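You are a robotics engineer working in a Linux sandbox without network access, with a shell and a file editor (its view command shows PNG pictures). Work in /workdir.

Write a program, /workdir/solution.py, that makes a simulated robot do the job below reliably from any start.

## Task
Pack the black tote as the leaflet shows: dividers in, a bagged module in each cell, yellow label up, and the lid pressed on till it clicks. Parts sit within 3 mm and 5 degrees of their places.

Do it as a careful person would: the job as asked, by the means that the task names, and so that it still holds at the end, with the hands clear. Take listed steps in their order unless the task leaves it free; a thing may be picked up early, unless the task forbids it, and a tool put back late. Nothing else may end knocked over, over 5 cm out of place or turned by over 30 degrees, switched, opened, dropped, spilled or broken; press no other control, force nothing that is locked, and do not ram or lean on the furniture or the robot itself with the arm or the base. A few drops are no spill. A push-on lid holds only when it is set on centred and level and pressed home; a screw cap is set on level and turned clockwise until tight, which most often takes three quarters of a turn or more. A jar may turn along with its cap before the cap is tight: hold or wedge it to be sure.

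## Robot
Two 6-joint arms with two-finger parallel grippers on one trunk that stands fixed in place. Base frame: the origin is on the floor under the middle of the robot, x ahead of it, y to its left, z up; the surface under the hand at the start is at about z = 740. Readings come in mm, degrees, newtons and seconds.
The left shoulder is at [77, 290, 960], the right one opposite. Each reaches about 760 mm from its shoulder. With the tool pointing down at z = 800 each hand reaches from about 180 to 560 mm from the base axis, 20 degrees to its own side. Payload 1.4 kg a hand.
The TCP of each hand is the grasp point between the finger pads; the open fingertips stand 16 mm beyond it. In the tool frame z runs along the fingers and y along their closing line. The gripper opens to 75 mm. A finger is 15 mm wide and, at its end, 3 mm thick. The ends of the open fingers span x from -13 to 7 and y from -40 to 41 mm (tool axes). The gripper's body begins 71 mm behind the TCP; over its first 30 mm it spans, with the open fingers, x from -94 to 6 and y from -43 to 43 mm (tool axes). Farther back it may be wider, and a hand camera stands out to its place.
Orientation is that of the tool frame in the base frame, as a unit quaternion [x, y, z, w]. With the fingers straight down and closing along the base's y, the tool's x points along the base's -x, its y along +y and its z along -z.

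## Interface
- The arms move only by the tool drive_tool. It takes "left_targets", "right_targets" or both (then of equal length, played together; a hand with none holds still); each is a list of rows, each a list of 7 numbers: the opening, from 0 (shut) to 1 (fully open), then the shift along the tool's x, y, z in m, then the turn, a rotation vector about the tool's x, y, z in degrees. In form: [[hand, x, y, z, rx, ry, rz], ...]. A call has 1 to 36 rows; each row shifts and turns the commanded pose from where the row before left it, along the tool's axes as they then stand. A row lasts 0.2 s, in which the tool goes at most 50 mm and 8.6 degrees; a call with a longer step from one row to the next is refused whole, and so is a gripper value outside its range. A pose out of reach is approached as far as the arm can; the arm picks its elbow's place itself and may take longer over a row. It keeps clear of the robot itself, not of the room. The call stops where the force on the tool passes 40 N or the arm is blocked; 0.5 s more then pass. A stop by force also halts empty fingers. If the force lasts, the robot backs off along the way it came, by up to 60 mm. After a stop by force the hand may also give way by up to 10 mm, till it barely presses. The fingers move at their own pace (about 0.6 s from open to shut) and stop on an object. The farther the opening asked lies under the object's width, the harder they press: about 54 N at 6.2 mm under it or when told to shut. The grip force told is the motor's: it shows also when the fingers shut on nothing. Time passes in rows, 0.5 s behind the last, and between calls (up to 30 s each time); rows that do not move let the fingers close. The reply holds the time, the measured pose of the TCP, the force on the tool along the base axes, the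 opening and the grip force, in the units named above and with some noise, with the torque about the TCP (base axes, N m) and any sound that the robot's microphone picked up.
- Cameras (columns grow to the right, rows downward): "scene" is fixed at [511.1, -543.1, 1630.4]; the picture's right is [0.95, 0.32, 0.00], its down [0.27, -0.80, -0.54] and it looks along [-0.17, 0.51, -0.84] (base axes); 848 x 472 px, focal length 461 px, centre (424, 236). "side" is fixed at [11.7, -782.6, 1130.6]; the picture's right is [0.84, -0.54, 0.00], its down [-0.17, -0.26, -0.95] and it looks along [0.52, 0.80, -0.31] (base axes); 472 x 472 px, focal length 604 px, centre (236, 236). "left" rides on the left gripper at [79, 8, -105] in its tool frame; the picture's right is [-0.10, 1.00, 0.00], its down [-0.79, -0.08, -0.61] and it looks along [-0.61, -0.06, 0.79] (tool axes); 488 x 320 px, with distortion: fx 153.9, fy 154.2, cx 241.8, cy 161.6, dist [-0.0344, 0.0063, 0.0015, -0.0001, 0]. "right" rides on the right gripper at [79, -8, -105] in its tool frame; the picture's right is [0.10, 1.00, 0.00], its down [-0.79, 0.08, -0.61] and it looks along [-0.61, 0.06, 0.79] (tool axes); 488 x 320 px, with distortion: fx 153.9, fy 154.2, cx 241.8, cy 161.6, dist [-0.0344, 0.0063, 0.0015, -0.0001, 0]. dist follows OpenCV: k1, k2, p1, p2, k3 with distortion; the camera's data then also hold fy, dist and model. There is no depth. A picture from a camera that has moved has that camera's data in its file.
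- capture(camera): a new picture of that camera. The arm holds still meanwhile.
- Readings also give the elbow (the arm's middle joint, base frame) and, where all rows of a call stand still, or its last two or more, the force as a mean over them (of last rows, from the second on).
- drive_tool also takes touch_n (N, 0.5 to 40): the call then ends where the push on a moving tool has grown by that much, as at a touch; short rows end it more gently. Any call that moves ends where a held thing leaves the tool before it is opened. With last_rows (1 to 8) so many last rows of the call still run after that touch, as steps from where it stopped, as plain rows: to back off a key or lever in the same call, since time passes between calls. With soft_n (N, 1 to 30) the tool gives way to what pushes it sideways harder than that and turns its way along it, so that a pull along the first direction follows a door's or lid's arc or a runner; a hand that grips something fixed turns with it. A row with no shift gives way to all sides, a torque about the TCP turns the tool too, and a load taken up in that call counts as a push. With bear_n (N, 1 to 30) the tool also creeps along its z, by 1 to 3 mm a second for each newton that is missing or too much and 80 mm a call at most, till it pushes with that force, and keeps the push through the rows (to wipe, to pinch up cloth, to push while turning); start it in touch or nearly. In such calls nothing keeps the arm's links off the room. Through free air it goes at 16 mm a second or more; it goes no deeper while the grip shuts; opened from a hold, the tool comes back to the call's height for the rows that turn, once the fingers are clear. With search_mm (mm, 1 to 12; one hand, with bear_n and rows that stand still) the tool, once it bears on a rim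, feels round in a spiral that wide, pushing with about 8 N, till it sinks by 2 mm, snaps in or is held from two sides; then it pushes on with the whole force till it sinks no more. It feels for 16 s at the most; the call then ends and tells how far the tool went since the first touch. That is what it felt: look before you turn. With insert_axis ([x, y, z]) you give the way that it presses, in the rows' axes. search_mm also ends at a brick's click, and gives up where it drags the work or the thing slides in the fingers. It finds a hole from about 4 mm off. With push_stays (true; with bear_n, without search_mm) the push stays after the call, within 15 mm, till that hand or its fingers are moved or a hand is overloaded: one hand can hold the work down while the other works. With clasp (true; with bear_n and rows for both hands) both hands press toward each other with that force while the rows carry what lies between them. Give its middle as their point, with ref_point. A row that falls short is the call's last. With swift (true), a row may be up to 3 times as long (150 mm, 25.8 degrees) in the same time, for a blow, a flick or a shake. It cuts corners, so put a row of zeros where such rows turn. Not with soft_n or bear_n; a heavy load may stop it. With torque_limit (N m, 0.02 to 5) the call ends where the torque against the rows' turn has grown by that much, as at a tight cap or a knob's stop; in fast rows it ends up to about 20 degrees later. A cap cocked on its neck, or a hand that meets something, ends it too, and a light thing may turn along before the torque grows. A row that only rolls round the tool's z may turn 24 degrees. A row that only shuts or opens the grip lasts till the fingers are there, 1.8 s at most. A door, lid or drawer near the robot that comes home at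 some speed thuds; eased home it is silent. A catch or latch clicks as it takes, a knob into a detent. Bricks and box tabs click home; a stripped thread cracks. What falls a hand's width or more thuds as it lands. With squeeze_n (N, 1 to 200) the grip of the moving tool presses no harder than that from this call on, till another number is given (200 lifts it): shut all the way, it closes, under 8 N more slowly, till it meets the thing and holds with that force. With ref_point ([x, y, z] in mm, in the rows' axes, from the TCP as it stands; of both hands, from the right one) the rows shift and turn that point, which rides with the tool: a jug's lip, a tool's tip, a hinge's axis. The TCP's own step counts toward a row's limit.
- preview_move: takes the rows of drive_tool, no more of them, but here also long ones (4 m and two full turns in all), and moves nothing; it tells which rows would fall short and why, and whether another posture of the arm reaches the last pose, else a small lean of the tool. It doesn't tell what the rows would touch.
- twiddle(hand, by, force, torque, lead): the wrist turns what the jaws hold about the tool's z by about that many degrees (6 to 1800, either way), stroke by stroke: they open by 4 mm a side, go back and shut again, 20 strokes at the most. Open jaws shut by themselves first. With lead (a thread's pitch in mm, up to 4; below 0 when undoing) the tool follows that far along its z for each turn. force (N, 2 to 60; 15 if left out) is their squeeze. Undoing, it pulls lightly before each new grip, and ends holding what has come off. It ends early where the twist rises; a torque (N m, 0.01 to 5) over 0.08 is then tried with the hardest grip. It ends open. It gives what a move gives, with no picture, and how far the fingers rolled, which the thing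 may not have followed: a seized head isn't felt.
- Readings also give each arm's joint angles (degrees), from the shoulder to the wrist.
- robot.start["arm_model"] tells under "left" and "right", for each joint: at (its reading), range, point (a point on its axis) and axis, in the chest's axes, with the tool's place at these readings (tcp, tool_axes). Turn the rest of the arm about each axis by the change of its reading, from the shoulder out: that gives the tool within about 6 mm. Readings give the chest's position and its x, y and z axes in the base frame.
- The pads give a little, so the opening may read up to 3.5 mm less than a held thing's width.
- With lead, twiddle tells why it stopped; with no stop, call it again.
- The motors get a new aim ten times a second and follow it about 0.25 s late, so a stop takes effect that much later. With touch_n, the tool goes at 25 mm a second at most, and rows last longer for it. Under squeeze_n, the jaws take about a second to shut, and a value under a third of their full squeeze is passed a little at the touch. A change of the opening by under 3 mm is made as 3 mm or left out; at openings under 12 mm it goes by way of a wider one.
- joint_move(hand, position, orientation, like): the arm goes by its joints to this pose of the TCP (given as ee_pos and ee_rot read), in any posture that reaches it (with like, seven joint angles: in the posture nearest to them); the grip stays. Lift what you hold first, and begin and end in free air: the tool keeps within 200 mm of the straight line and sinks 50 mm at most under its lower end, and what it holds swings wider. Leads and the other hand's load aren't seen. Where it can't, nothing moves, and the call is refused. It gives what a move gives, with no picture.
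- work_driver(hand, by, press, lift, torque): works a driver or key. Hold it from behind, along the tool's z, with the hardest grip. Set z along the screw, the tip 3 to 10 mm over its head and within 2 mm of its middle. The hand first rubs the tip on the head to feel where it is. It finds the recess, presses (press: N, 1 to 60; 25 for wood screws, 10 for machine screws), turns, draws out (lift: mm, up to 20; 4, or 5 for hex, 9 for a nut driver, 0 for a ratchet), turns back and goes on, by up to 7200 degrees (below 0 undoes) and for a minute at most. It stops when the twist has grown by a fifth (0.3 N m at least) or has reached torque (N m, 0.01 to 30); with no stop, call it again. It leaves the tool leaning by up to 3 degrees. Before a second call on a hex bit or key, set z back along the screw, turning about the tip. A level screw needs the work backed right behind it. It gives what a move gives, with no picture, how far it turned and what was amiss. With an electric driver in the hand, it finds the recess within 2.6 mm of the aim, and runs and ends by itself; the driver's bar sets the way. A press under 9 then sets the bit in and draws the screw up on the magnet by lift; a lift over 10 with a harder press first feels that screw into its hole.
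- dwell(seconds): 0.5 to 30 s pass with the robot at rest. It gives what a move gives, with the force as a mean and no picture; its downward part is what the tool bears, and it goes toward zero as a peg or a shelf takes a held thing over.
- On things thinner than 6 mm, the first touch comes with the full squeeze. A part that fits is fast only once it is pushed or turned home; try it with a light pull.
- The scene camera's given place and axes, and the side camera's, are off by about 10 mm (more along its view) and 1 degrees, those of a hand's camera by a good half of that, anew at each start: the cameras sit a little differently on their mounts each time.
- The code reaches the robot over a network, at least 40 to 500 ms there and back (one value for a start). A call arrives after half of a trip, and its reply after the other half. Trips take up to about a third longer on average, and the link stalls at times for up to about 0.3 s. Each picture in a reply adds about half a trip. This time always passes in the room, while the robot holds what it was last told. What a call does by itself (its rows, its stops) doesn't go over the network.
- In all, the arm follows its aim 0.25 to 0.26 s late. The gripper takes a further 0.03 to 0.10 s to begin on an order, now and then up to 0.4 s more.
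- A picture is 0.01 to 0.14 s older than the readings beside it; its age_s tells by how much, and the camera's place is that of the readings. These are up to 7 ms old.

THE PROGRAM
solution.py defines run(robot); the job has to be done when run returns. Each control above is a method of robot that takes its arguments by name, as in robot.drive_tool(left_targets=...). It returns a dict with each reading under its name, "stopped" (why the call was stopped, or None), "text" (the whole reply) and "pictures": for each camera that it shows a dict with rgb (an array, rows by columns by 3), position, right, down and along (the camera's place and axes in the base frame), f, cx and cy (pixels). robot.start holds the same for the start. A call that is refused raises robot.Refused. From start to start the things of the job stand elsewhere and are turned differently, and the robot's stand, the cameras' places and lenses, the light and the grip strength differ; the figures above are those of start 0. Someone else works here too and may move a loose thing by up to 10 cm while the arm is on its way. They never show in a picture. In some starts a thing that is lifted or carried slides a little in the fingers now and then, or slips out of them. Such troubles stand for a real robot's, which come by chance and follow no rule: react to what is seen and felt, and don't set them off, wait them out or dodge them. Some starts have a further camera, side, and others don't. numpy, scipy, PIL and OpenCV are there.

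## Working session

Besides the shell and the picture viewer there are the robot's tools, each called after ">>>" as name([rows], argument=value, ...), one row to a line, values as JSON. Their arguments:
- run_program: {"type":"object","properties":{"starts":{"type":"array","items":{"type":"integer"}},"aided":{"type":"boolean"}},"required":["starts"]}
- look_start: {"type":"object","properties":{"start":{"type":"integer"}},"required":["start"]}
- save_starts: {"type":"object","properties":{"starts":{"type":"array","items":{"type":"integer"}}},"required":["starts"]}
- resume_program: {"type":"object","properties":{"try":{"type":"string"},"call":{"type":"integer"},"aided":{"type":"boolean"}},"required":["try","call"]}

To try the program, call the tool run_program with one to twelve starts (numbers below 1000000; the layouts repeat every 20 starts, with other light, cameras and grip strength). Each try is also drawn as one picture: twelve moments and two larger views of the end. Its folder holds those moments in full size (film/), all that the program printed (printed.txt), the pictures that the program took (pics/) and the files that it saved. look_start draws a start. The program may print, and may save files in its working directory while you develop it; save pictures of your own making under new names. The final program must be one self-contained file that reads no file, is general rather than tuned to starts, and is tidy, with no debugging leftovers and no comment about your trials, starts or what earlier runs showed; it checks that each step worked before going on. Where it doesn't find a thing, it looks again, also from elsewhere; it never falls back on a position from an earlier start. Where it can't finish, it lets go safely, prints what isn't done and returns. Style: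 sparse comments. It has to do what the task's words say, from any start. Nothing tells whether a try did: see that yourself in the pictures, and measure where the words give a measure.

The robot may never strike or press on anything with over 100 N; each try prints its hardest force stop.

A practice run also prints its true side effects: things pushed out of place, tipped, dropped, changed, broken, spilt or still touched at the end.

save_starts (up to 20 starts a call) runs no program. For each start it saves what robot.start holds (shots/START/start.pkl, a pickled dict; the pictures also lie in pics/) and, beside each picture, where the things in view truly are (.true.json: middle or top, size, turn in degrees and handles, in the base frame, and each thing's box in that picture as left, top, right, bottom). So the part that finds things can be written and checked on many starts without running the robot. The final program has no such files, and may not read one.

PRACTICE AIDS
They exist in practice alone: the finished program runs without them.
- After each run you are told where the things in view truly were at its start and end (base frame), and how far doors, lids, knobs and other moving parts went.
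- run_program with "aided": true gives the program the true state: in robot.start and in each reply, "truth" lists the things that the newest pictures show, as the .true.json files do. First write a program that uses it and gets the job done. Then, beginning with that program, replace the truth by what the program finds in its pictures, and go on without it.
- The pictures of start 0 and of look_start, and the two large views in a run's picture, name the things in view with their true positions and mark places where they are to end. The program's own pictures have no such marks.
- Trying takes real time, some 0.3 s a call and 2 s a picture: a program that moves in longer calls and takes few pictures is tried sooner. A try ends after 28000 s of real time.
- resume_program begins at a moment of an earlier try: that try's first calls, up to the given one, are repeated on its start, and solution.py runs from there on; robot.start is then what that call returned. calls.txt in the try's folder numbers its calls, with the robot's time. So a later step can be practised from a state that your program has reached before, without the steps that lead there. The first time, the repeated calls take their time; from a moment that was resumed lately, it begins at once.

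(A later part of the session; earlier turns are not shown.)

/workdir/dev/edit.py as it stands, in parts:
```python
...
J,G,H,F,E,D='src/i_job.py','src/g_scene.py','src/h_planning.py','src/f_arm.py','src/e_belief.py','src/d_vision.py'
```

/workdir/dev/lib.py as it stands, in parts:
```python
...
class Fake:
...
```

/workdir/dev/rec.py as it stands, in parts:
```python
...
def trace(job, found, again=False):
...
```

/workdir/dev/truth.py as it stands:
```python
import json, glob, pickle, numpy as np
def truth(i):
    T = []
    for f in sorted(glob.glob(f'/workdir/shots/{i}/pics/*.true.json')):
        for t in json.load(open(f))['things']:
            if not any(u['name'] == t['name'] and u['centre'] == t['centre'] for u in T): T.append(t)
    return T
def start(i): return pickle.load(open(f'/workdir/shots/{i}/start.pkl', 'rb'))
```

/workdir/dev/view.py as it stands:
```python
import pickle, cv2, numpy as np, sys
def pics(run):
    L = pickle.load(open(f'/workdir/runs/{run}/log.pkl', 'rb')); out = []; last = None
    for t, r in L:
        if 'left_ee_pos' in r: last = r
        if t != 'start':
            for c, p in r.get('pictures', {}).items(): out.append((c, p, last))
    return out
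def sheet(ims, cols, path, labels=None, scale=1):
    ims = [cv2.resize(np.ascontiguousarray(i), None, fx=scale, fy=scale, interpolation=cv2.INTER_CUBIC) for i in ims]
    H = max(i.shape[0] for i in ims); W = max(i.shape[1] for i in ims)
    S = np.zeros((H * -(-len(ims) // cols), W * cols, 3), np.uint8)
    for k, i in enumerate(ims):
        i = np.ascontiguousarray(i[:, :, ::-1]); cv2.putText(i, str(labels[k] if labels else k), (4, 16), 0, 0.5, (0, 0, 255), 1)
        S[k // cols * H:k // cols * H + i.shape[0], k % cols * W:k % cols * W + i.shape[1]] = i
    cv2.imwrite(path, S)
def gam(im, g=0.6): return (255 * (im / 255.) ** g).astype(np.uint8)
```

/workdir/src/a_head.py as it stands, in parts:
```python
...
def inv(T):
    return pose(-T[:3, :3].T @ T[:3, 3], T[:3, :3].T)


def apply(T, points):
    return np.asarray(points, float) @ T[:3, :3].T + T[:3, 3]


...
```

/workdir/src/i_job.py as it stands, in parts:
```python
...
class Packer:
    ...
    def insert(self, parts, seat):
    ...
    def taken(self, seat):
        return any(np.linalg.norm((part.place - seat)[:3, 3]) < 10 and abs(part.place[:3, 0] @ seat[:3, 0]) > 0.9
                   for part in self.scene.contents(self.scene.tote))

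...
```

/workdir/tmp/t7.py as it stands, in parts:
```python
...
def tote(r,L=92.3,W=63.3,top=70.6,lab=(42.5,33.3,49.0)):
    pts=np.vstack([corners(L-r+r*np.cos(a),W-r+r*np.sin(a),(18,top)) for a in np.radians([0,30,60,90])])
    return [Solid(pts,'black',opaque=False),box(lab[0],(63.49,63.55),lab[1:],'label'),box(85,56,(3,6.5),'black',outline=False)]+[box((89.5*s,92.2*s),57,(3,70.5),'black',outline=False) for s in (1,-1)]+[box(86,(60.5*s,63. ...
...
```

```bash
cd /workdir && ls dev && cat dev/measure.py dev/m_try.py dev/rec.py dev/releases.py dev/drops.py
```

```text
armfit.py
ba.py
base.py
bench.py
calls.py
calls2.py
campose.py
dead.py
drops.py
edit.py
err.py
events.py
fingerfit.py
geo.py
handwire.py
kin.py
lag.py
leaflet.py
lib.py
m_collect.py
m_drop.py
m_elbow.py
m_explore.py
m_lid.py
m_meddle.py
m_moved.py
m_peek.py
m_servo.py
m_try.py
measure.py
mods.py
needs.py
opens.py
profile.py
reach.py
rec.py
rect.py
rel.py
releases.py
replay.py
routes.py
selfc.py
shares.py
show.py
sights.py
slides.py
t_heal.py
t_locate.py
t_moved.py
t_stray.py
t_tilt.py
t_watch.py
tilts.py
tips.py
track.py
truth.py
view.py
wb.py
web.py
"""Deviation of each part from its place, from the 'truly, at the end' lists (whole mm)."""
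import re, sys, numpy as np
for path in sys.argv[1:]:
    for line in open(path):
        start = line.split()[0]
        things = [(n.strip(), np.array([float(v) for v in p.split(',')]), float(a)) for n, p, a in
                  re.findall(r'([a-z ]+?) middle \[([^\]]+)\], turned (-?[\d.]+)', line)]
        lid = [p for n, p, a in things if n == 'blue lid'][0]
        short = [p for n, p, a in things if n == 'short divider'][0]
        longs = np.mean([p for n, p, a in things if n == 'long divider'], 0)
        c = (0.5 * lid + 0.25 * short + 0.25 * longs)[:2]
        places = {'short divider': [(0, 0, 773)], 'long divider': [(x, 0, 773) for x in (-31, 0, 31)], 'blue lid': [(0, 0, 821)],
                  'bagged module': [(x, y, 776) for x in (-46.5, -15.5, 15.5, 46.5) for y in (-44.5, 44.5)]}
        rows, used = [], set()
        for n, p, a in things:
            if n in places:
                d = p - np.r_[c, 0] - np.array(places[n])
                k = np.linalg.norm(d, axis=1).argmin()
                used.add((n, k))
                yaw = abs((a - (0 if n[0] == 's' else 90) + 90) % 180 - 90)
                rows.append((np.linalg.norm(d[k]), yaw, n, d[k].round(1), places[n][k]))
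        rows.sort(key=lambda r: -r[0])
        print(start, f'{len(used)}/13 places; worst {rows[0][0]:.1f} mm {rows[0][2]} {rows[0][3]} at {rows[0][4]}; next {rows[1][0]:.1f}; worst turn {max(r[1] for r in rows):.0f} deg')


def run(robot):
    robot = Recorder(robot)
    job = resumed(robot, open('/workdir/tmp/from').read().strip()) if robot.start['t'] > 1 else Packer(robot)
    try:
        globals().get('meddle', lambda job: None)(job)
        job.pack()
    except Exception as e:
        import traceback
        print(repr(e)[:200]); log(traceback.format_exc()[-900:])
        robot.dwell(seconds=1); job.look(*job.arms); robot.capture(camera='scene')
    job.report(); job.leave(); robot.save()


class Recorder:
    def __init__(self, robot):
        self.robot, self.start, self.Refused = robot, robot.start, robot.Refused
        self.log, self.base = [('start', robot.start)], 0

    def __getattr__(self, name):
        def call(**kw):
            reply = getattr(self.robot, name)(**kw)
            self.log.append(((name, kw), reply))
            if name != 'capture':
                extra = [l for l in reply['text'].split('\n') if not l.startswith(('t:', 'left_', 'right_', 'chest', 'stops so far')) and 'joints allow' not in l]
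                if extra: log('   TEXT', len(self.log) - 1, ' | '.join(extra)[:300])
            return reply
        return call

    def save(self):
        import pickle
        pickle.dump(self.log, open('log.pkl', 'wb'))
        pickle.dump(TRACE, open('trace.pkl', 'wb'))
        open('log.txt', 'w').write('\n'.join(LINES) + '\n')


LINES, TRACE = [], []


def log(*a):
    f = lambda x: '[' + ' '.join('%.1f' % v for v in x) + ']' if isinstance(x, np.ndarray) else '%.2f' % x if isinstance(x, (float, np.floating)) else '(' + ','.join(f(v) for v in x) + ')' if isinstance(x, tuple) else str(x)
    LINES.append('p%d ' % (len(TRACE) - 1) + ' '.join(f(x) for x in a))


def trace(job, found, again=False):
    sc = job.scene
    if again: del TRACE[-len(job.views):]
    for k, view in enumerate(job.views):
        arm = view.camera.parent
        TRACE.append(dict(call=len(job.robot.log) - len(job.views) + k, hand=arm.hand,
                          arms={a.hand: (a.camera.place, a.offsets.place, a.sag.place, a.shoulder.place, a.slack.copy()) for a in sc.arms},
                          things=[(sc.all.index(t), t.T, getattr(t.parent, 'hand', None), tuple(map(int, found[t]))) for t in sc.known]))


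SNAPS = {}


def registry(sc):
    return sc.all + [x for a in sc.arms for x in (a, a.shoulder, a.offsets, a.sag, a.camera)] + [None]


def snapshot(job):
    import pickle
    sc = job.scene; R = registry(sc)
    reply = job.robot.dwell(seconds=0.5)
    for a in sc.arms: a.note(reply)
    n = job.robot.base + len(job.robot.log) - 1
    SNAPS[n] = dict(things={i: (x.place, R.index(x.parent) if hasattr(x, 'parent') else None, getattr(x, 'leeway', None)) for i, x in enumerate(R) if hasattr(x, 'place')},
                    members=[R.index(m) for m in sc.belief.members], cov=sc.belief.cov.copy(), watcher=R.index(job.watcher), t=reply['t'],
                    arms=[(a.opening, R.index(a.held), a.slack.copy(), a.aimed, a.width) for a in sc.arms], seen={i: x.last_seen for i, x in enumerate(R) if hasattr(x, 'last_seen')})
    log('SNAP', n, reply['t'])
    pickle.dump(SNAPS, open('snaps.pkl', 'wb'))


def resumed(robot, run):
    """A Packer in the state that an earlier try had at this moment."""
    import pickle
    now = robot.start
    n, S = min(pickle.load(open(f'/workdir/runs/{run}/snaps.pkl', 'rb')).items(), key=lambda kv: abs(kv[1]['t'] - now['t']))
    robot.start = pickle.load(open(f'/workdir/runs/{run}/log.pkl', 'rb'))[0][1]
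    robot.log = [('start', robot.start), (('dwell', {}), now)]; robot.base = n - 1
    job = Packer(robot); sc = job.scene; R = registry(sc)
    for a in sc.arms: a.note(now)
    for i, (place, parent, leeway) in S['things'].items():
        R[i].place = place
        if parent is not None: R[i].parent, R[i].leeway = R[parent], leeway
    sc.belief.members, sc.belief.cov, job.watcher = [R[i] for i in S['members']], S['cov'], R[S['watcher']]
    for a, (o, h, s, aimed, *w) in zip(sc.arms, S['arms']): a.opening, a.held, a.slack, a.solved, a.aimed, a.width = o, R[h], s, None, aimed, (w or [0])[0]
    for i, x in S.get('seen', {}).items(): R[i].last_seen = x
    return job


def traced(job, found):
    trace(job, found)
    return found
"""Calls (the dwell before the last look) at which a clean try released its modules"""
import sys, glob, os, json, numpy as np
for run in sys.argv[1:]:
    calls=[l.split() for l in open(run+'/calls.txt')]
    caps=[int(c[0]) for c in calls if c[-1]=='capture']
    pics=sorted([f for f in glob.glob(run+'/pics/*.json') if not os.path.basename(f).startswith('000')], key=lambda s:int(os.path.basename(s).split('_')[0]))
    groups=[]
    for c,p in zip(caps,pics):
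        if groups and c==groups[-1][0]+1: groups[-1][2]=2; continue
        groups.append([c,np.array(json.load(open(p))['position']),1,os.path.basename(p)[:-5]])
    out=[]
    for a,b,c in zip(groups,groups[1:],groups[2:]):
        if a[2]==b[2]==2 and b[0]-a[0] in (6,7) and b[1][2]-a[1][2]>15 and c[2]==1: out.append((a[0]-1,a[3],a[1].round().tolist()))
    print(run); [print('  ',o) for o in out]
"""drops.py runs: for each module (lengthwise, lateral; base axes y, x): true offset before opening, after, and the estimates"""
import sys; sys.path.insert(0,'/workdir/dev')
from lib import *
rows=[]
for key in [a for a in sys.argv[1:] if a!='-v']:
    run=key.split('/')[-1]; F=Fake(run); TR=pickle.load(open(f'/workdir/runs/{run}/trace.pkl','rb'))
    tote=None; prev=None
    for i,(a,b) in enumerate(zip(TR,TR[1:])):
        held=[x for x in a['things'] if x[2] and x[0]>8]
        if not held or any(x[2] for x in b['things']): continue
        k=held[0][0]; hand=held[0][2]
        def true(n):
            tr=F.L[n][1].get('truth',[]); T=[x for x in b['things'] if x[0]==k][0][1]
            m=[x for x in tr if 'module' in x['name']]; t=[x for x in tr if 'black tote' in x['name']]
            if not m or not t: return None
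            x=min(m,key=lambda x:np.linalg.norm((x['centre']-T[:3,3])[:2])); return np.r_[np.array(x['centre'])-t[0]['centre'],x.get('tilt',0)]
        def est(t):
            g=lambda k:[x for x in t['things'] if x[0]==k][0]
            tt=g(1)[1]; d=apply(inv(tt)@g(k)[1],[0,0,29]); s=np.sign(tt[1,0]); return np.array([-s*d[1],s*d[0]]),g(k)[3]
        opens=[n for n in range(a['call'],b['call']) if F.L[n][0][0]=='drive_tool' and F.L[n][0][1].get(hand+'_targets',[[0]])[0][0]>0.1]
        if not opens or true(opens[0]-1) is None or true(opens[0]+1) is None or true(a['call']) is None and true(a['call']-1) is None: continue
        t0=true(a['call']) if true(a['call']) is not None else true(a['call']-1)
        t1,t2=true(opens[0]-1),true(opens[0]+1); seat=np.array([(np.floor(t2[0]/31)+.5)*31,44.5*np.sign(t2[1])])
        j=i+2 if i+2<len(TR) and TR[i+2]['call']==b['call']+1 else i+1
        e=est(TR[j]); sg=np.sign(seat)
        row=np.r_[est(a)[0]-t0[:2],t1[:2]-seat,t2[:2]-t1[:2],t2[:2]-seat,e[0]-t2[:2],t1[2]+1,abs(seat[0])>20]; rows.append(np.r_[row[:10]*np.tile(sg,5),row[10:]])
        if '-v' in sys.argv or np.linalg.norm(row[6:8])>2.6: print(run[4:],i,hand[0],seat,'esterr',row[:2].round(1),'at release',row[2:4],'h',row[10],'tilt',t1[3],'drop',row[4:6],'end',row[6:8],'end esterr',row[8:10].round(1),e[1])
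R=np.array(rows)
for nm,m in (('inner',R[:,11]==0),('outer',R[:,11]==1)):
    print(nm,m.sum(),'(outward +) esterr, at release, drop, end, end esterr\n mean',R[m,:11].mean(0),'\n std ',R[m,:11].std(0))
```

```bash
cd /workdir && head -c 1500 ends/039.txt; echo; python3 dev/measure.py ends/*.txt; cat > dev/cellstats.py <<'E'
"""Mean and spread of the modules' end offsets by cell (outward +), from the whole-mm end lists."""
import re, sys, numpy as np
rows=[]
for path in sys.argv[1:]:
    for line in open(path):
        things = [(n.strip(), np.array([float(v) for v in p.split(',')]), float(a)) for n, p, a in
                  re.findall(r'([a-z ]+?) middle \[([^\]]+)\], turned (-?[\d.]+)', line)]
        lid = [p for n, p, a in things if n == 'blue lid'][0]
        short = [p for n, p, a in things if n == 'short divider'][0]
        longs = np.mean([p for n, p, a in things if n == 'long divider'], 0)
        c = (0.5 * lid + 0.25 * short + 0.25 * longs)[:2]
        for n,p,a in things:
            if n=='bagged module':
                d=p[:2]-c; seat=np.array([(np.floor(d[0]/31)+.5)*31,44.5*np.sign(d[1])])
                rows.append([int(line.split()[0]),*seat,*((d-seat)*np.sign(seat)),(a%180)-90,c[0]])
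R=np.array(rows); np.set_printoptions(precision=2,suppress=True,linewidth=160)
for x in (-46.5,-15.5,15.5,46.5):
    m=R[:,1]==x; r=np.hypot(R[m,3],R[m,4])
    print(x,m.sum(),'mean lat,len,yaw',R[m,3:6].mean(0),'std',R[m,3:6].std(0),'r: mean %.2f  >2: %d  >2.5: %d max %.1f'%(r.mean(),(r>2).sum(),(r>2.5).sum(),r.max()))
print(R[np.hypot(R[:,3],R[:,4])>2])
E
python3 dev/cellstats.py ends/*.txt
```

```text
403 short divider middle [429.0, -71.0, 773.0], turned 0.0 degrees; long divider middle [398.0, -71.0, 773.0], turned -90.0 degrees; long divider middle [429.0, -71.0, 773.0], turned -90.0 degrees; long divider middle [460.0, -71.0, 773.0], turned -90.0 degrees; bagged module middle [383.0, -25.0, 776.0], turned -90.0 degrees; bagged module middle [413.0, -26.0, 776.0], turned -90.0 degrees; bagged module middle [444.0, -27.0, 776.0], turned -90.0 degrees; bagged module middle [472.0, -26.0, 776.0], turned -91.0 degrees; bagged module middle [382.0, -118.0, 776.0], turned -90.0 degrees; bagged module middle [414.0, -115.0, 776.0], turned -90.0 degrees; bagged module middle [444.0, -115.0, 776.0], turned -90.0 degrees; bagged module middle [476.0, -116.0, 776.0], turned -90.0 degrees; blue lid middle [429.0, -71.0, 821.0], turned -90.0 degrees
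404 short divider middle [480.0, -19.0, 773.0], turned 0.0 degrees; long divider middle [449.0, -20.0, 773.0], turned -90.0 degrees; long divider middle [480.0, -20.0, 773.0], turned -90.0 degrees; long divider middle [511.0, -20.0, 773.0], turned -90.0 degrees; bagged module middle [526.0, 24.0, 776.0], turned -90.0 degrees; bagged module middle [434.0, 26.0, 776.0], turned -90.0 degrees; bagged module middle [465.0, 25.0, 776.0], turned -91.0 degrees; bagged module middle [496.0, 26.0, 776.0], turned -90.0 degrees; bagged module middle [435.0, -63.0, 776.0], turned -91.0 degrees; bagged module middle [465.0, -64.0, 776.0], turned -91.0
400 13/13 places; worst 2.6 mm bagged module [-1.2  2.2  0. ] at (-46.5, 44.5, 776); next 2.4; worst turn 1 deg
402 13/13 places; worst 1.4 mm bagged module [ 0.4 -1.3  0. ] at (15.5, 44.5, 776); next 1.4; worst turn 1 deg
406 13/13 places; worst 1.5 mm bagged module [-0.7 -1.3  0. ] at (-15.5, 44.5, 776); next 1.4; worst turn 0 deg
408 13/13 places; worst 2.2 mm bagged module [-0.3 -2.2  0. ] at (15.5, 44.5, 776); next 1.6; worst turn 1 deg
414 13/13 places; worst 1.5 mm bagged module [-0.4 -1.4  0. ] at (46.5, -44.5, 776); next 1.5; worst turn 0 deg
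417 13/13 places; worst 2.7 mm bagged module [2.7 0.3 0. ] at (46.5, -44.5, 776); next 1.7; worst turn 4 deg
401 13/13 places; worst 1.7 mm bagged module [-1.6 -0.6  0. ] at (15.5, 44.5, 776); next 1.7; worst turn 0 deg
409 13/13 places; worst 2.5 mm bagged module [ 2.4 -0.6  0. ] at (15.5, 44.5, 776); next 2.1; worst turn 2 deg
411 13/13 places; worst 1.6 mm bagged module [0.5 1.5 0. ] at (-46.5, 44.5, 776); next 1.6; worst turn 1 deg
412 13/13 places; worst 2.2 mm bagged module [-1.6 -1.5  0. ] at (-46.5, -44.5, 776); next 1.6; worst turn 0 deg
415 13/13 places; worst 1.5 mm bagged module [1.4 0.5 0. ] at (15.5, 44.5, 776); next 0.9; worst turn 1 deg
419 13/13 places; worst 1.7 mm bagged module [-1.  -1.4  0. ] at (46.5, -44.5, 776); next 1.4; worst turn 0 deg
403 13/13 places; worst 3.5 mm bagged module [-3.5  0.5  0. ] at (46.5, 44.5, 776); next 2.5; worst turn 1 deg
404 13/13 places; worst 2.0 mm bagged module [1.5 1.2 0. ] at (-46.5, -44.5, 776); next 1.5; worst turn 1 deg
405 13/13 places; worst 1.5 mm bagged module [0.7 1.3 0. ] at (-46.5, 44.5, 776); next 1.4; worst turn 0 deg
407 13/13 places; worst 2.0 mm bagged module [1.3 1.5 0. ] at (-46.5, 44.5, 776); next 0.8; worst turn 1 deg
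410 13/13 places; worst 2.6 mm bagged module [-2.5  0.6  0. ] at (-46.5, 44.5, 776); next 2.1; worst turn 1 deg
413 13/13 places; worst 1.4 mm bagged module [-0.2  1.3  0. ] at (-15.5, 44.5, 776); next 1.3; worst turn 0 deg
416 13/13 places; worst 1.5 mm bagged module [ 0.4 -1.4  0. ] at (46.5, -44.5, 776); next 0.9; worst turn 1 deg
418 13/13 places; worst 2.1 mm bagged module [-2.1  0.3  0. ] at (15.5, 44.5, 776); next 1.7; worst turn 1 deg
-46.5 40 mean lat,len,yaw [ 0.17  0.55 -0.23] std [0.88 0.81 0.57] r: mean 1.18  >2: 6  >2.5: 3 max 2.6
-15.5 40 mean lat,len,yaw [ 0.24  0.1  -0.1 ] std [0.66 0.65 0.44] r: mean 0.89  >2: 0  >2.5: 0 max 1.6
15.5 40 mean lat,len,yaw [-0.12 -0.3  -0.1 ] std [0.84 0.66 0.44] r: mean 0.97  >2: 4  >2.5: 0 max 2.5
46.5 40 mean lat,len,yaw [-0.19  0.38 -0.2 ] std [0.98 0.72 0.71] r: mean 1.10  >2: 3  >2.5: 2 max 3.5
[[400.   -46.5   44.5    1.25   2.25  -1.   479.75]
 [400.    46.5  -44.5   -2.25   0.75  -1.   479.75]
 [408.    15.5   44.5   -0.33  -2.17   0.   530.83]
 [417.    46.5  -44.5    2.67  -0.33   0.   579.83]
 [409.    15.5  -44.5   -1.58  -1.42   1.   530.08]
 [409.    15.5   44.5    2.42  -0.58  -1.   530.08]
 [412.   -46.5  -44.5    1.58   1.5    0.   430.08]
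 [403.    46.5   44.5   -3.5    0.5   -1.   429.  ]
 [403.   -46.5  -44.5    0.5    2.5    0.   429.  ]
 [407.   -46.5   44.5   -1.33   1.5   -1.   430.17]
 [410.   -46.5   44.5    2.5    0.58   0.   480.  ]
 [410.   -46.5  -44.5    1.5    1.42   0.   480.  ]
 [418.    15.5   44.5   -2.08   0.33   0.   479.58]]
```

```bash
cd /workdir && ls runs | grep -E '^03[2-6]' | tr '\n' ' '; echo; python3 dev/drops.py $(ls -d runs/03[2-6]_* | while read d; do [ -f $d/trace.pkl ] && echo $d; done) 2>&1 | tail -20
```

```text
032_start66 032_start69 032_start74 032_start77 032_start88 032_start97 033_start43 033_start44 033_start50 033_start52 034_start53 034_start55 034_start58 034_start61 035_start61 036_start53 036_start56 036_start61 036_start63 
inner 60 (outward +) esterr, at release, drop, end, end esterr
 mean [-0.02  0.11  0.05  0.   -0.07  0.03 -0.02  0.03  0.12  0.08 14.63] 
 std  [0.47 0.57 0.56 0.62 0.54 0.48 0.74 0.72 0.59 0.63 3.72]
outer 24 (outward +) esterr, at release, drop, end, end esterr
 mean [ 0.05  0.   -0.67  0.58  0.71  0.08  0.04  0.67  0.2   0.05 24.88] 
 std  [0.49 0.51 1.31 0.57 1.88 0.28 1.   0.62 0.94 0.51 3.54]
```

```bash
cd /workdir && cat dev/lib.py dev/edit.py && cat > dev/finalest.py <<'E'
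"""Estimated against true offsets of the modules in the tote, at the last look before the lid is taken."""
import sys; sys.path.insert(0,'/workdir/dev')
from lib import *
rows=[]
for key in sys.argv[1:]:
    run=key.split('/')[-1]; F=Fake(run); TR=pickle.load(open(f'/workdir/runs/{run}/trace.pkl','rb'))
    lid=[i for i,t in enumerate(TR) if any(x[0]==2 and x[2] for x in t['things'])]
    if not lid: continue
    t=TR[lid[0]-1]; tote=[x for x in t['things'] if x[0]==1][0][1]; s=np.sign(tote[1,0])
    tr=None
    for n in range(t['call'],t['call']-60,-1):
        q=F.L[n][1].get('truth',[])
        if sum('module' in x['name'] for x in q)>=7 and any('black tote' in x['name'] for x in q): tr=q; break
    if tr is None: print(run,'no truth'); continue
    c=[x for x in tr if 'black tote' in x['name']][0]['centre']
    for x in t['things']:
        if x[0]>8:
            d=apply(inv(tote)@x[1],[0,0,29]); e=np.array([-s*d[1],s*d[0]])
            m=min([np.array(y['centre'])[:2]-c[:2] for y in tr if 'module' in y['name']],key=lambda p:np.linalg.norm(p-e))
            if np.linalg.norm(m-e)>10: continue
            seat=np.array([(np.floor(m[0]/31)+.5)*31,44.5*np.sign(m[1])]); sg=np.sign(seat)
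            rows.append([*seat,*(m-seat)*sg,*(e-m)*sg,np.linalg.norm(m-seat),np.linalg.norm(e-seat)])
            if max(rows[-1][-2:])>2.4: print(run,np.round(rows[-1],1))
R=np.array(rows)
for x in (-46.5,-15.5,15.5,46.5):
    m=R[:,0]==x; print(x,m.sum(),'esterr mean',R[m,4:6].mean(0),'std',R[m,4:6].std(0),'max',np.abs(R[m,4:6]).max(0))
E
python3 dev/finalest.py $(ls -d runs/03[2-6]_* | while read d; do [ -f $d/trace.pkl ] && echo $d; done) 2>&1 | tail -40
```

```text
import sys, pickle, glob
sys.path.insert(0, '/workdir/dev')
import numpy as np
np.set_printoptions(precision=2, suppress=True, linewidth=200)
for _f in sorted(glob.glob('/workdir/src/*.py')):
    exec(compile(open(_f).read(), _f, 'exec'))
from view import pics, sheet, gam
from truth import truth, start
def cam_pose(p): 
    R = np.array([p['right'], p['down'], p['along']]).T; u, _, v = np.linalg.svd(R)
    return pose(p['position'], u @ v)
def read_pose(r, h): return pose(r[h + '_ee_pos'], Rotation.from_quat(r[h + '_ee_rot']).as_matrix())
def draw(view, things, S=3, allthings=None, crop=None, g=0.6, wire=False):
    im = cv2.resize(gam(view.rgb.clip(0, 255), g), None, fx=S, fy=S, interpolation=cv2.INTER_CUBIC)
    px = lambda uv: tuple(int(round(((x + .5) * S - .5) * 8)) for x in uv)
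    cs, _ = cv2.findContours(cv2.resize((view.hidden[False] > 0).astype(np.uint8), None, fx=S, fy=S, interpolation=cv2.INTER_NEAREST), cv2.RETR_LIST, cv2.CHAIN_APPROX_SIMPLE)
    cv2.drawContours(im, cs, -1, (255, 128, 0), 1)
    for t in things:
        if wire:
            for s in t.solids:
                for a, b in s.ends:
                    L = apply(inv(view.T) @ t.T, np.linspace(a, b, 12))
                    L = L[L[:, 2] > 5]
                    uv = view.pixels(L).clip(-2000, 2000)
                    for u, v in zip(uv, uv[1:]): cv2.line(im, px(u), px(v), (255, 0, 255), 1, cv2.LINE_AA, 3)
        else:
            P, N, C = outline(view, t, allthings or things)
            U = view.project(apply(t.T, P)); o, w = find_edges(view, t, U, N, C, 2)
            for uv, ok in zip(U, (w > 0.3) & (abs(o) < 1.2)): cv2.circle(im, px(uv), 3 * S, (0, 255, 255) if ok else (255, 0, 0), -1, cv2.LINE_AA, 3)
    if crop: im = im[crop[1] * S:crop[3] * S, crop[0] * S:crop[2] * S]
    return im

def log(*a): print(*[round(x, 2) if isinstance(x, float) else x for x in a])
class Fake:
    def __init__(s, run):
        s.L = pickle.load(open(f'/workdir/runs/{run}/log.pkl', 'rb')); s.start = s.L[0][1]; s.old = int(run[:3]) < 18
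    def capture(s, camera): return s.now
    def shots(s, sc):
        for t, r in s.L[1:]:
            if 'left_ee_pos' in r:
                for a in sc.arms: a.note(r)
            elif r.get('pictures'):
                s.now = r; yield [a for a in sc.arms if a.hand in r['pictures']][0]

def find_run(key): return key if glob.glob(f'/workdir/runs/{key}') else sorted(glob.glob(f'/workdir/runs/{key}*'))[0].split('/')[-1]
def set_arm(x, s):
    x.camera.place, x.offsets.place, x.sag.place = s[:3]
    x.shoulder.place, x.slack = s[3:] if len(s) > 3 else (x.nominal, np.zeros(6))
    x.solved = None
def restore(F, t):
    """scene, arm, view and things of a traced look"""
    sc = Scene(F); arm = [x for x in sc.arms if x.hand == t['hand']][0]
    last = [r for n, r in F.L[:t['call']] if 'left_ee_pos' in r][-1]
    for x in sc.arms:
        x.note(last); set_arm(x, t['arms'][x.hand])
    F.now = F.L[t['call']][1]
    if F.old: arm.read = camera_pose(F.now['pictures'][arm.hand]) @ inv(arm.mount)
    for k, T, c, f in t['things']:
        th = sc.all[k]; a = [x for x in sc.arms if x.hand == c]
        if a: sc.put(th, a[0], inv(a[0].T) @ T, np.ones(6)); a[0].held = th
        else: sc.put(th, None, T, th.leeway)
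    return sc, arm, arm.picture()


def yaw_of(T):
    return np.degrees(np.arctan2(T[1, 0], T[0, 0]))
def sub(path, old, new):
    s=open(path).read(); assert s.count(old)==1, (path, old, s.count(old)); open(path,'w').write(s.replace(old,new))
def between(path, a, b, new):
    s=open(path).read(); i=s.index(a); j=s.index(b,i) if b else len(s); open(path,'w').write(s[:i]+new+s[j:])
J,G,H,F,E,D='src/i_job.py','src/g_scene.py','src/h_planning.py','src/f_arm.py','src/e_belief.py','src/d_vision.py'
034_start55 [-46.5 -44.5 -10.5 142.5  -1.4   0.4 142.9 143.4]
034_start58 [-77.5 -44.5  -1.5 154.5  -2.    0.6 154.5 155.2]
034_start58 [-15.5 -44.5  10.5 175.5  -1.9  -0.1 175.8 175.6]
034_start58 [-170.5  -44.5   -4.5  229.5   -2.7    1.7  229.5  231.3]
034_start58 [-77.5 -44.5 -10.5 271.5  -3.7   0.5 271.7 272.4]
034_start58 [-15.5 -44.5   1.5 292.5  -3.6  -0.2 292.5 292.3]
034_start61 [-170.5  -44.5   -1.5  230.5   -4.5    2.8  230.5  233.3]
034_start61 [-108.5  -44.5    8.5  215.5   -4.     1.9  215.7  217.4]
034_start61 [-77.5 -44.5   9.5 315.5  -4.2   0.9 315.6 316.5]
034_start61 [-46.5 -44.5 -10.5 299.5  -4.7   1.3 299.7 301.2]
034_start61 [ 15.5 -44.5   0.5 284.5   4.4   0.7 284.5 285.2]
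035_start61 [-170.5  -44.5   -1.5  230.5   -4.5    2.8  230.5  233.4]
035_start61 [-108.5  -44.5    8.5  215.5   -4.     1.9  215.7  217.4]
035_start61 [-77.5 -44.5   9.5 315.5  -4.2   1.  315.6 316.5]
035_start61 [-46.5 -44.5 -10.5 299.5  -4.7   1.3 299.7 301.2]
035_start61 [ 15.5 -44.5   0.5 284.5   4.4   0.7 284.5 285.2]
036_start53 [-108.5  -44.5    9.5  184.5   -0.8    0.8  184.7  185.5]
036_start53 [-77.5 -44.5 -12.5 170.5  -0.1   0.6 171.  171.6]
036_start53 [-77.5 -44.5  12.5 284.5  -0.6   1.3 284.8 286.1]
036_start53 [-46.5 -44.5  -8.5 270.5  -0.9   1.  270.6 271.6]
036_start53 [ 77.5 -44.5 -11.5 241.5   1.    1.5 241.8 243.2]
036_start56 [-46.5 -44.5   7.5 297.5  -0.6   1.4 297.6 299. ]
036_start56 [-108.5  -44.5   -5.5  319.5   -0.     1.4  319.5  321. ]
036_start56 [-139.5  -44.5   12.5  341.5    0.6    1.2  341.7  343. ]
036_start56 [-108.5  -44.5  -12.5  202.5    0.4    1.2  202.9  204. ]
036_start56 [-139.5  -44.5    6.5  224.5   -0.3    1.2  224.6  225.8]
036_start61 [-170.5  -44.5   -2.5  231.5   -1.4   -0.1  231.5  231.5]
036_start61 [-139.5  -44.5   -1.5  331.5   -1.3   -0.6  331.5  330.9]
036_start61 [-77.5 -44.5   9.5 316.5  -1.9  -1.  316.6 315.6]
036_start61 [-46.5 -44.5 -11.5 300.5  -1.5  -0.4 300.7 300.4]
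036_start61 [ 15.5 -44.5   1.5 285.5   1.5  -0.9 285.5 284.6]
036_start63 [-77.5 -44.5 -12.5 179.5  -0.6   0.8 179.9 180.7]
036_start63 [-15.5 -44.5  -3.5 171.5  -1.4   1.1 171.5 172.7]
036_start63 [-170.5  -44.5  -13.5  297.5   -0.1    1.5  297.8  299.3]
036_start63 [-108.5  -44.5   -4.5  289.5   -0.7    1.9  289.5  291.5]
036_start63 [-46.5 -44.5   3.5 282.5  -0.5   1.  282.5 283.5]
-46.5 22 esterr mean [-0.68  0.19] std [2.04 0.76] max [6.34 1.72]
-15.5 31 esterr mean [-0.41  0.13] std [0.96 0.62] max [3.65 1.87]
15.5 43 esterr mean [0.67 0.13] std [1.06 0.72] max [4.38 2.22]
46.5 12 esterr mean [-0.12  0.12] std [0.32 0.56] max [0.6  1.15]
```

```bash
cd /workdir && sed -i 's/if np.linalg.norm(m-e)>10: continue/if np.linalg.norm(m-e)>10 or abs(m).max()>60: continue/' dev/finalest.py && python3 dev/finalest.py $(ls -d runs/03[2-6]_* | while read d; do [ -f $d/trace.pkl ] && echo $d; done) 2>&1 | tail -30; cat src/d_vision.py
```

```text
032_start97 [46.5 44.5  2.5 -0.5 -0.6  0.4  2.5  1.9]
-46.5 12 esterr mean [-0.33 -0.03] std [0.52 0.41] max [1.17 0.72]
-15.5 25 esterr mean [-0.04 -0.01] std [0.52 0.51] max [1.11 1.01]
15.5 38 esterr mean [0.4  0.08] std [0.61 0.65] max [1.56 1.29]
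46.5 12 esterr mean [-0.12  0.12] std [0.32 0.56] max [0.6  1.15]

# ---------------------------------------------------------------- pictures

NOISE = 60 * np.eye(3)


def ramp(x, low, high):
    return np.clip((x - low) / (high - low), 0, 1)


def white_balance(picture):
    """Gains that make the gripper's housing grey, from a picture in which it faces away from the green mat."""
    neutral = picture['rgb'][-35:, 225:262].mean((0, 1)) + 4
    return np.float32(neutral[1] / neutral)


def colour_maps(rgb, gains):
    """How much each pixel looks like each material, from 0 to 1."""
    smooth = (cv2.GaussianBlur(rgb, (0, 0), 0.6) + 4) * gains
    r, g, b = np.moveaxis(smooth, 2, 0)
    red, blue = np.log(r / g), np.log(b / g)
    mat = ramp(-red, 0.25, 0.55) * ramp(-blue, -0.25, -0.12)
    light = smooth.mean(2) / (np.median(g[mat > 0.9]) if (mat > 0.9).sum() > 500 else 90.0)
    yellow = ramp(-blue, 0.55, 0.8) * ramp(red, -0.2, -0.05) * ramp(-red, -0.5, -0.35) * ramp(light, 0.5, 0.8)
    pink = ramp(red, 0.12, 0.3) * ramp(red + blue, 0.0, 0.2) * ramp(-red, -1.1, -0.85)
    card = ramp(red - blue, 0.08, 0.28) * ramp(-blue, 0.03, 0.14) * ramp(-red - blue, -0.15, -0.03) * (1 - yellow)
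    plain = ramp(-np.abs(red), -0.34, -0.1) * ramp(-np.abs(blue), -0.32, -0.14) * (1 - card)
    by_label = cv2.dilate(yellow, np.ones((7, 7)))
    return {
        'black': plain * ramp(-light, -1.6, -1.2),
        'grey': plain * ramp(light, 0.85, 1.15),
        'finger': ramp(-np.abs(red + 0.06), -0.45, -0.2) * ramp(-np.abs(blue), -0.3, -0.12) * ramp(-light, -1.7, -0.8) * (1 - card),
        'blue': ramp(blue, 0.17, 0.4) * ramp(-red, 0.0, 0.15),
        'card': card * (1 - by_label),
        'bag': np.minimum(1, pink + yellow + card * by_label),
        'card top': card * (1 - by_label) * ramp(np.log(light), -0.9, 0.5),
        'label': ramp(red, -0.1, 0.05) * ramp(-blue, -0.05, 0.5),
    }


class View:
    """The newest picture of a hand's camera; it holds till that arm moves."""

    def __init__(self, picture, camera):
        self.camera = camera
        self.focal = np.array([picture['f'], picture.get('fy', picture['f'])], float)
        self.centre = np.array([picture['cx'], picture['cy']], float)
        self.dist = np.array(picture.get('dist', np.zeros(5)), float)
        self.rgb = picture['rgb'].astype(np.float32)
        self.size = np.array(self.rgb.shape[1::-1])
        self.maps = colour_maps(self.rgb, camera.parent.gains)
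        self.hidden = {}

    @property
    def T(self):
        return self.camera.T

    def kept(self):
        """Makes the picture hold after its arm has moved on."""
        self.camera, self.hidden[True] = Thing(place=self.T), self.hidden[False]
        return self

    def pixels(self, local):
        xy = local[..., :2] / np.maximum(local[..., 2:], 1e-3)
        x, y = xy[..., 0], xy[..., 1]
        k1, k2, p1, p2, k3 = self.dist
        r2 = np.minimum(x * x + y * y, 6.0)
        radial = 1 + r2 * (k1 + r2 * (k2 + r2 * k3))
        bent = np.stack([x * radial + 2 * p1 * np.clip(x * y, -3, 3) + p2 * r2 * (1 + 2 * x * x / (x * x + y * y + 1e-9)),
                         y * radial + 2 * p2 * np.clip(x * y, -3, 3) + p1 * r2 * (1 + 2 * y * y / (x * x + y * y + 1e-9))], -1)
        return bent * self.focal + self.centre - 0.5

    def slopes(self, local):
        return np.stack([self.pixels(local + 0.01 * axis) - self.pixels(local) for axis in np.eye(3)], -1) * 100

    def project(self, points):
        return self.pixels(apply(inv(self.T), points))

    def rays(self, uv):
        local = np.ones(uv.shape[:-1] + (3,))
        local[..., :2] = (uv - self.centre) / self.focal
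        for _ in range(4):
            local[..., :2] += (uv - self.pixels(local)) / self.focal
        return unit(local) @ self.T[:3, :3].T

    def sample(self, image, uv, outside=0.0):
        flat = uv.reshape(-1, 2).astype(np.float32)
        rows = -(-len(flat) // 1000) + 1
        grid = np.resize(flat if len(flat) else np.zeros((1, 2), np.float32), (rows, 1000, 2))
        values = cv2.remap(image, grid, None, cv2.INTER_LINEAR, borderValue=(outside,) * 3)
        return values.reshape(rows * 1000, -1)[:len(flat)].reshape(uv.shape[:-1] + image.shape[2:])

    def covered(self, uv, thing=None):
        return self.sample(self.hidden[thing is not None and thing.parent is self.camera.parent], uv, 1.0) > 0.05

    def hide(self, solids, T, margin, in_hand=False):
        """Leaves out what these solids cover: for things in the room and, if asked, for those in the hand."""
        mask = np.zeros(self.rgb.shape[:2], np.uint8)
        for solid in solids:
            local = apply(inv(self.T) @ T, solid.ends)
            local = np.linspace(local[:, 0], local[:, 1], 6).reshape(-1, 3)
            uv = self.pixels(local[local[:, 2] > 5]).clip(-3000, 3000)
            if len(uv) > 2:
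                cv2.fillConvexPoly(mask, cv2.convexHull(uv.round().astype(np.int32)), 1)
        disc = cv2.getStructuringElement(cv2.MORPH_ELLIPSE, (2 * margin + 1,) * 2)
        for key in {False, in_hand}:
            self.hidden[key] = np.maximum(self.hidden[key], cv2.dilate(mask, disc))

    def cast(self, uv, things):
        """The colour and the distance of what the model shows at these pixels."""
        rays, colours = self.rays(uv), np.full(len(uv), '', object)
        nearest = np.full(len(uv), np.inf)
        for thing in things:
            back = inv(thing.T)
            eye, local = apply(back, self.T[:3, 3]), rays @ back[:3, :3].T
            for solid in thing.solids:
                near = np.flatnonzero(local @ (solid.middle - eye) > solid.cone(eye))
                if solid.opaque and len(near):
                    depth = solid.depth(eye, local[near])
                    colours[near[depth < nearest[near]]] = solid.colour
                    nearest[near] = np.minimum(nearest[near], depth)
        return colours, nearest


def outline(view, thing, things, spacing=3.0):
    """Points on the thing's visible outline, with outward normals in the picture."""
    eye, to_camera = apply(inv(thing.T), view.T[:3, 3]), inv(view.T) @ thing.T
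    points, normals, colours = [np.zeros((0, 3))], [np.zeros((0, 2))], []
    for solid in thing.solids:
        if not solid.outline or solid.colour == 'label' and not solid.facing(eye):
            continue
        for a, b in solid.silhouette(eye):
            line = np.linspace(a, b, 24)
            local = apply(to_camera, line)
            uv = view.pixels(local)
            seen = (local[:, 2] > 10) & (np.abs(uv - view.size / 2) < view.size / 2 + 30).all(1)
            run = np.r_[0, np.cumsum(np.linalg.norm(np.diff(uv, axis=0), axis=1) * (seen[1:] & seen[:-1]))]
            if run[-1] < spacing:
                continue
            count = int(run[-1] / spacing)
            share = np.interp((np.arange(count) + 0.5) * run[-1] / count, run, np.linspace(0, 1, 24))
            p = a + share[:, None] * (b - a)
            uv = view.pixels(apply(to_camera, p))
            along = unit(view.pixels(apply(to_camera, p + unit(b - a) * 0.1)) - uv)
            normal = along[:, ::-1] * [1, -1]
            inward = view.pixels(apply(to_camera, p + unit(solid.middle - p) * 0.1)) - uv
            points.append(p)
            normals.append(normal * -np.sign((normal * inward).sum(1, keepdims=True)))
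            colours += [solid.colour] * count
    points, normals, colours = np.vstack(points), np.vstack(normals), np.array(colours, object)
    local = apply(to_camera, points)
    uv = view.pixels(local)
    keep = ~view.covered(uv + 3 * normals, thing) & ~view.covered(uv - 2 * normals, thing)
    points, normals, colours, uv = points[keep], normals[keep], colours[keep], uv[keep]
    distance = np.linalg.norm(local[keep], axis=1)
    _, inner = view.cast(uv - 0.3 * normals, things)
    beside, outer = view.cast(uv + 1.5 * normals, things)
    beyond, _ = view.cast(uv + 3.5 * normals, things)
    alike = np.array([a.startswith(own) or b.startswith(own) for a, b, own in zip(beside, beyond, colours)], bool)
    keep = (inner > distance - 6) & (outer > distance - 4) & ~alike
    return points[keep], normals[keep], colours[keep]


def find_edges(view, thing, uv, normals, colours, reach):
    """Where along each normal the colour ends (pixels), and how clearly."""
    steps = np.arange(-reach - 3, reach + 3.1, 0.5)
    along = normals[:, ::-1] * [1, -1]
    grid = (uv[:, None, None] + steps[None, :, None, None] * normals[:, None, None]
            + np.array([-1.0, 0.0, 1.0])[None, None, :, None] * along[:, None, None])
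    member = np.zeros(grid.shape[:2])
    for colour in set(colours):
        member[colours == colour] = view.sample(view.maps[colour], grid[colours == colour]).mean(2)
    n = len(steps) - 12
    inner = sum(member[:, k:k + n] for k in (2, 3, 4)) / 3
    outer = sum(member[:, k:k + n] for k in (8, 9, 10)) / 3
    blocked = view.covered(grid[:, :, 1], thing)
    score = (inner - outer) * ~(blocked[:, 2:2 + n] | blocked[:, 10:10 + n])
    best = np.argmax(score * (1 - 0.4 * (steps[6:-6] / reach) ** 2), 1)
    rows = np.arange(len(uv))
    window = view.sample(view.rgb, grid).mean(2)[rows[:, None], best[:, None] + np.arange(13)]
    inside, outside = window[:, 1:3].mean(1), window[:, 10:12].mean(1)
    # the mix of channels that tells the two sides apart best, however each is shaded
    noise = NOISE + 0.06 * (inside[:, :, None] * inside[:, None] + outside[:, :, None] * outside[:, None])
    axis = np.linalg.solve(noise, (outside - inside)[..., None])[..., 0]
    rise = np.maximum(np.diff((window * axis[:, None]).sum(2), axis=1), 0)
    rise = np.maximum(rise - 0.35 * rise.max(1, keepdims=True), 0) + 1e-9
    fine = rise @ (np.arange(12) - 5.5) / rise.sum(1) / 2
    return steps[6 + best] + fine, ramp(score[rows, best], 0.2, 0.5)


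def contrast(view, uv, normals, colours):
    """For each point of many guessed outlines, how much more of its colour lies inside than outside."""
    score = np.zeros(uv.shape[:-1], np.float32)
    for colour in set(colours):
        own = colours == colour
        for across, sign in ((-1, 1), (-0.5, 1), (0.5, -1), (1, -1)):
            score[:, own] += sign / 2 * view.sample(view.maps[colour], uv[:, own] + across * normals[own])
    return score


def best_shift(views, thing, things, shifts, spread):
    """The shift, along the room's axes, that best lays the thing's outline on the ends of its colours."""
    score, count = np.zeros(len(shifts)), 0
    for view in views:
        points, normals, colours = outline(view, thing, things, 4.0)
        points = apply(thing.T, points)
        normals = normals * np.maximum(1.5, spread * view.focal[0] / np.linalg.norm(points - view.T[:3, 3], axis=1))[:, None]
        score, count = score + contrast(view, view.project(points + shifts[:, None]), normals, colours).sum(1), count + len(points)
    best = np.argmax(score - 1e-3 * np.linalg.norm(shifts, axis=1))
    return score[best] / (count + 5), shifts[best]


def patches(view, colour, z, radius, known, count):
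    """Places at height z with a patch of this colour and size that no known thing accounts for."""
    cell = radius / 8
    grid = np.stack(np.meshgrid(np.arange(120, 760, cell), np.arange(-640, 640, cell), [z], indexing='ij'), -1)[:, :, 0]
    uv = view.project(grid)
    value = view.sample(view.maps[colour], uv) * ~view.covered(uv)
    lit = value > 0.2
    value[lit] *= view.cast(uv[lit], known)[0] == ''
    score = cv2.GaussianBlur(value, (0, 0), 5) - cv2.GaussianBlur(value, (0, 0), 12)
    peaks = np.argwhere((score == cv2.dilate(score, np.ones((11, 11)))) & (score > 0.05))
    return [grid[i, j] for i, j in sorted(peaks, key=lambda peak: -score[tuple(peak)])[:count]]


def unexplained(view, colour, things):
    """How much each pixel speaks for a further thing of this colour, or for its label, and how far off the known things are."""
    shape = view.rgb.shape[:2]
    colours, depth = view.cast(np.indices(shape, float)[::-1].reshape(2, -1).T, things)
    own = [solid.colour for thing in things if thing.solids[0].colour == colour for solid in thing.solids]
    known = cv2.dilate(np.isin(colours, own).reshape(shape).astype(np.uint8), np.ones((3, 3)))
    gains = [np.minimum(2 * member - 1, 1 - 0.9 * known) * (1 - view.hidden[False])
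             for member in (view.maps[colour], view.maps[colour] * view.maps['label'])]
    return np.float32(np.dstack([*gains, np.minimum(depth, 2000).reshape(shape)]))


def skin(solid, count):
    """Points all over the box round a solid, with normals as long as the area that each stands for."""
    size, points, normals = np.ptp(solid.points, axis=0), [], []
    cells = np.ceil(size / np.sqrt(size.prod() / size.min() / count))
    for axis, sign in itertools.product(range(3), (1, -1)):
        ticks = [(np.arange(n) + 0.5 - n / 2) * extent / n for n, extent in zip(cells, size)]
        ticks[axis] = [sign * size[axis] / 2]
        if solid.colour != 'label' or axis == size.argmin() and sign * solid.middle[axis] > 0:
            face = corners(*ticks) + solid.points.min(0) + size / 2
            points += list(face)
            normals += [sign * np.eye(3)[axis] * size.prod() / size[axis] / len(face)] * len(face)
    return np.array(points), np.array(normals)


def stray_poses(views, thing, things, spot, span):
    """Poses near a spot in which a thing covers what the views show of its colour and no known thing accounts for."""
    body, random = thing.solids[0], np.random.default_rng(0)
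    maps = [unexplained(view, body.colour, things) for view in views]

    def evidence(world, facing=None, labelled=False, worth=1):
        total = 0
        for view, image in zip(views, maps):
            rays, (gain, label, depth) = view.T[:3, 3] - world, np.moveaxis(view.sample(image, view.project(world)), -1, 0)
            distance, height = np.linalg.norm(rays, axis=-1), world[..., 2] - TABLE
            weight = 1 if facing is None else np.maximum((facing * rays).sum(-1), 0) / distance ** 3
            gain = np.where(distance < depth + 3, np.where(labelled, 3 * label, np.minimum(gain, worth)), -0.1 * (depth > 0))
            total += weight * (gain - (height < -2) - 0.004 * height)
        return total

    def bettered(middles, turns, worth, count, spreads, kept):
        skins = [skin(body, count)] + [skin(solid, count / 4) for solid in thing.solids if solid.colour == 'label']
        points, normals = map(np.vstack, zip(*skins))
        labelled = np.arange(len(points)) >= len(skins[0][0])
        for spread in spreads:
            axes = turns.as_matrix().transpose(0, 2, 1)
            scores = evidence(middles[:, None] + (points - body.middle) @ axes, normals @ axes, labelled, worth).sum(1)
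            picks = np.resize(np.argsort(-scores)[:kept], 16 * kept)
            steps = random.normal(0, spread, (len(picks), 6)) * random.random((len(picks), 6)) ** 2
            steps[:kept] = 0
            middles, turns = middles[picks] + steps[:, :3], Rotation.from_rotvec(2 * steps[:, 3:], degrees=True) * turns[picks]
        return middles[:kept], turns[:kept]

    across = np.arange(-span, span, 6)
    cells = corners(spot[0] + across, spot[1] + across, np.arange(TABLE + 2, RIM + 40, 6))
    cells = cells[np.argsort(-evidence(cells))[:int(body.radius ** 2 / 6)]]
    # where like things touch, the area covered says little, so it is given less worth in half of the trials
    for rest, worth in itertools.product([(0, 0), (30, 0), (90, 0), (0, 90), (180, 0)], (1, 0.2)):
        turns = Rotation.from_euler('xyz', np.c_[random.normal(rest, 10, (1500, 2)), random.uniform(0, 360, 1500)], degrees=True)
        rough = bettered(random.choice(cells, 1500), turns, worth, 30, np.geomspace(14, 4, 9), 16)
        middles, turns = bettered(*rough, worth, 120, np.geomspace(5, 1, 9), 6)
        for flip in np.eye(4), turn(x=180):
            yield pose(middles[0], turns[0].as_matrix()) @ flip @ shift(*-body.middle)


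def overlap(view, thing, things, colour):
    """The share of the thing's visible area of this colour that the picture bears out, and that area (pixels)."""
    uv = view.project(apply(thing.T, np.vstack([solid.points for solid in thing.solids])))
    low, high = np.clip(uv.min(0), 0, view.size), np.clip(uv.max(0), 0, view.size)
    step = max(1.0, np.sqrt(np.prod(high - low) / 4000))
    uv = np.mgrid[low[0]:high[0]:step, low[1]:high[1]:step].reshape(2, -1).T
    uv = uv[~view.covered(uv, thing)]
    colours, depth = view.cast(uv, [thing])
    uv, depth = uv[colours == colour], depth[colours == colour]
    uv = uv[view.cast(uv, things)[1] > depth - 0.01]
    return view.sample(view.maps[colour], uv).sum() / max(len(uv), 1), len(uv) * step ** 2
```

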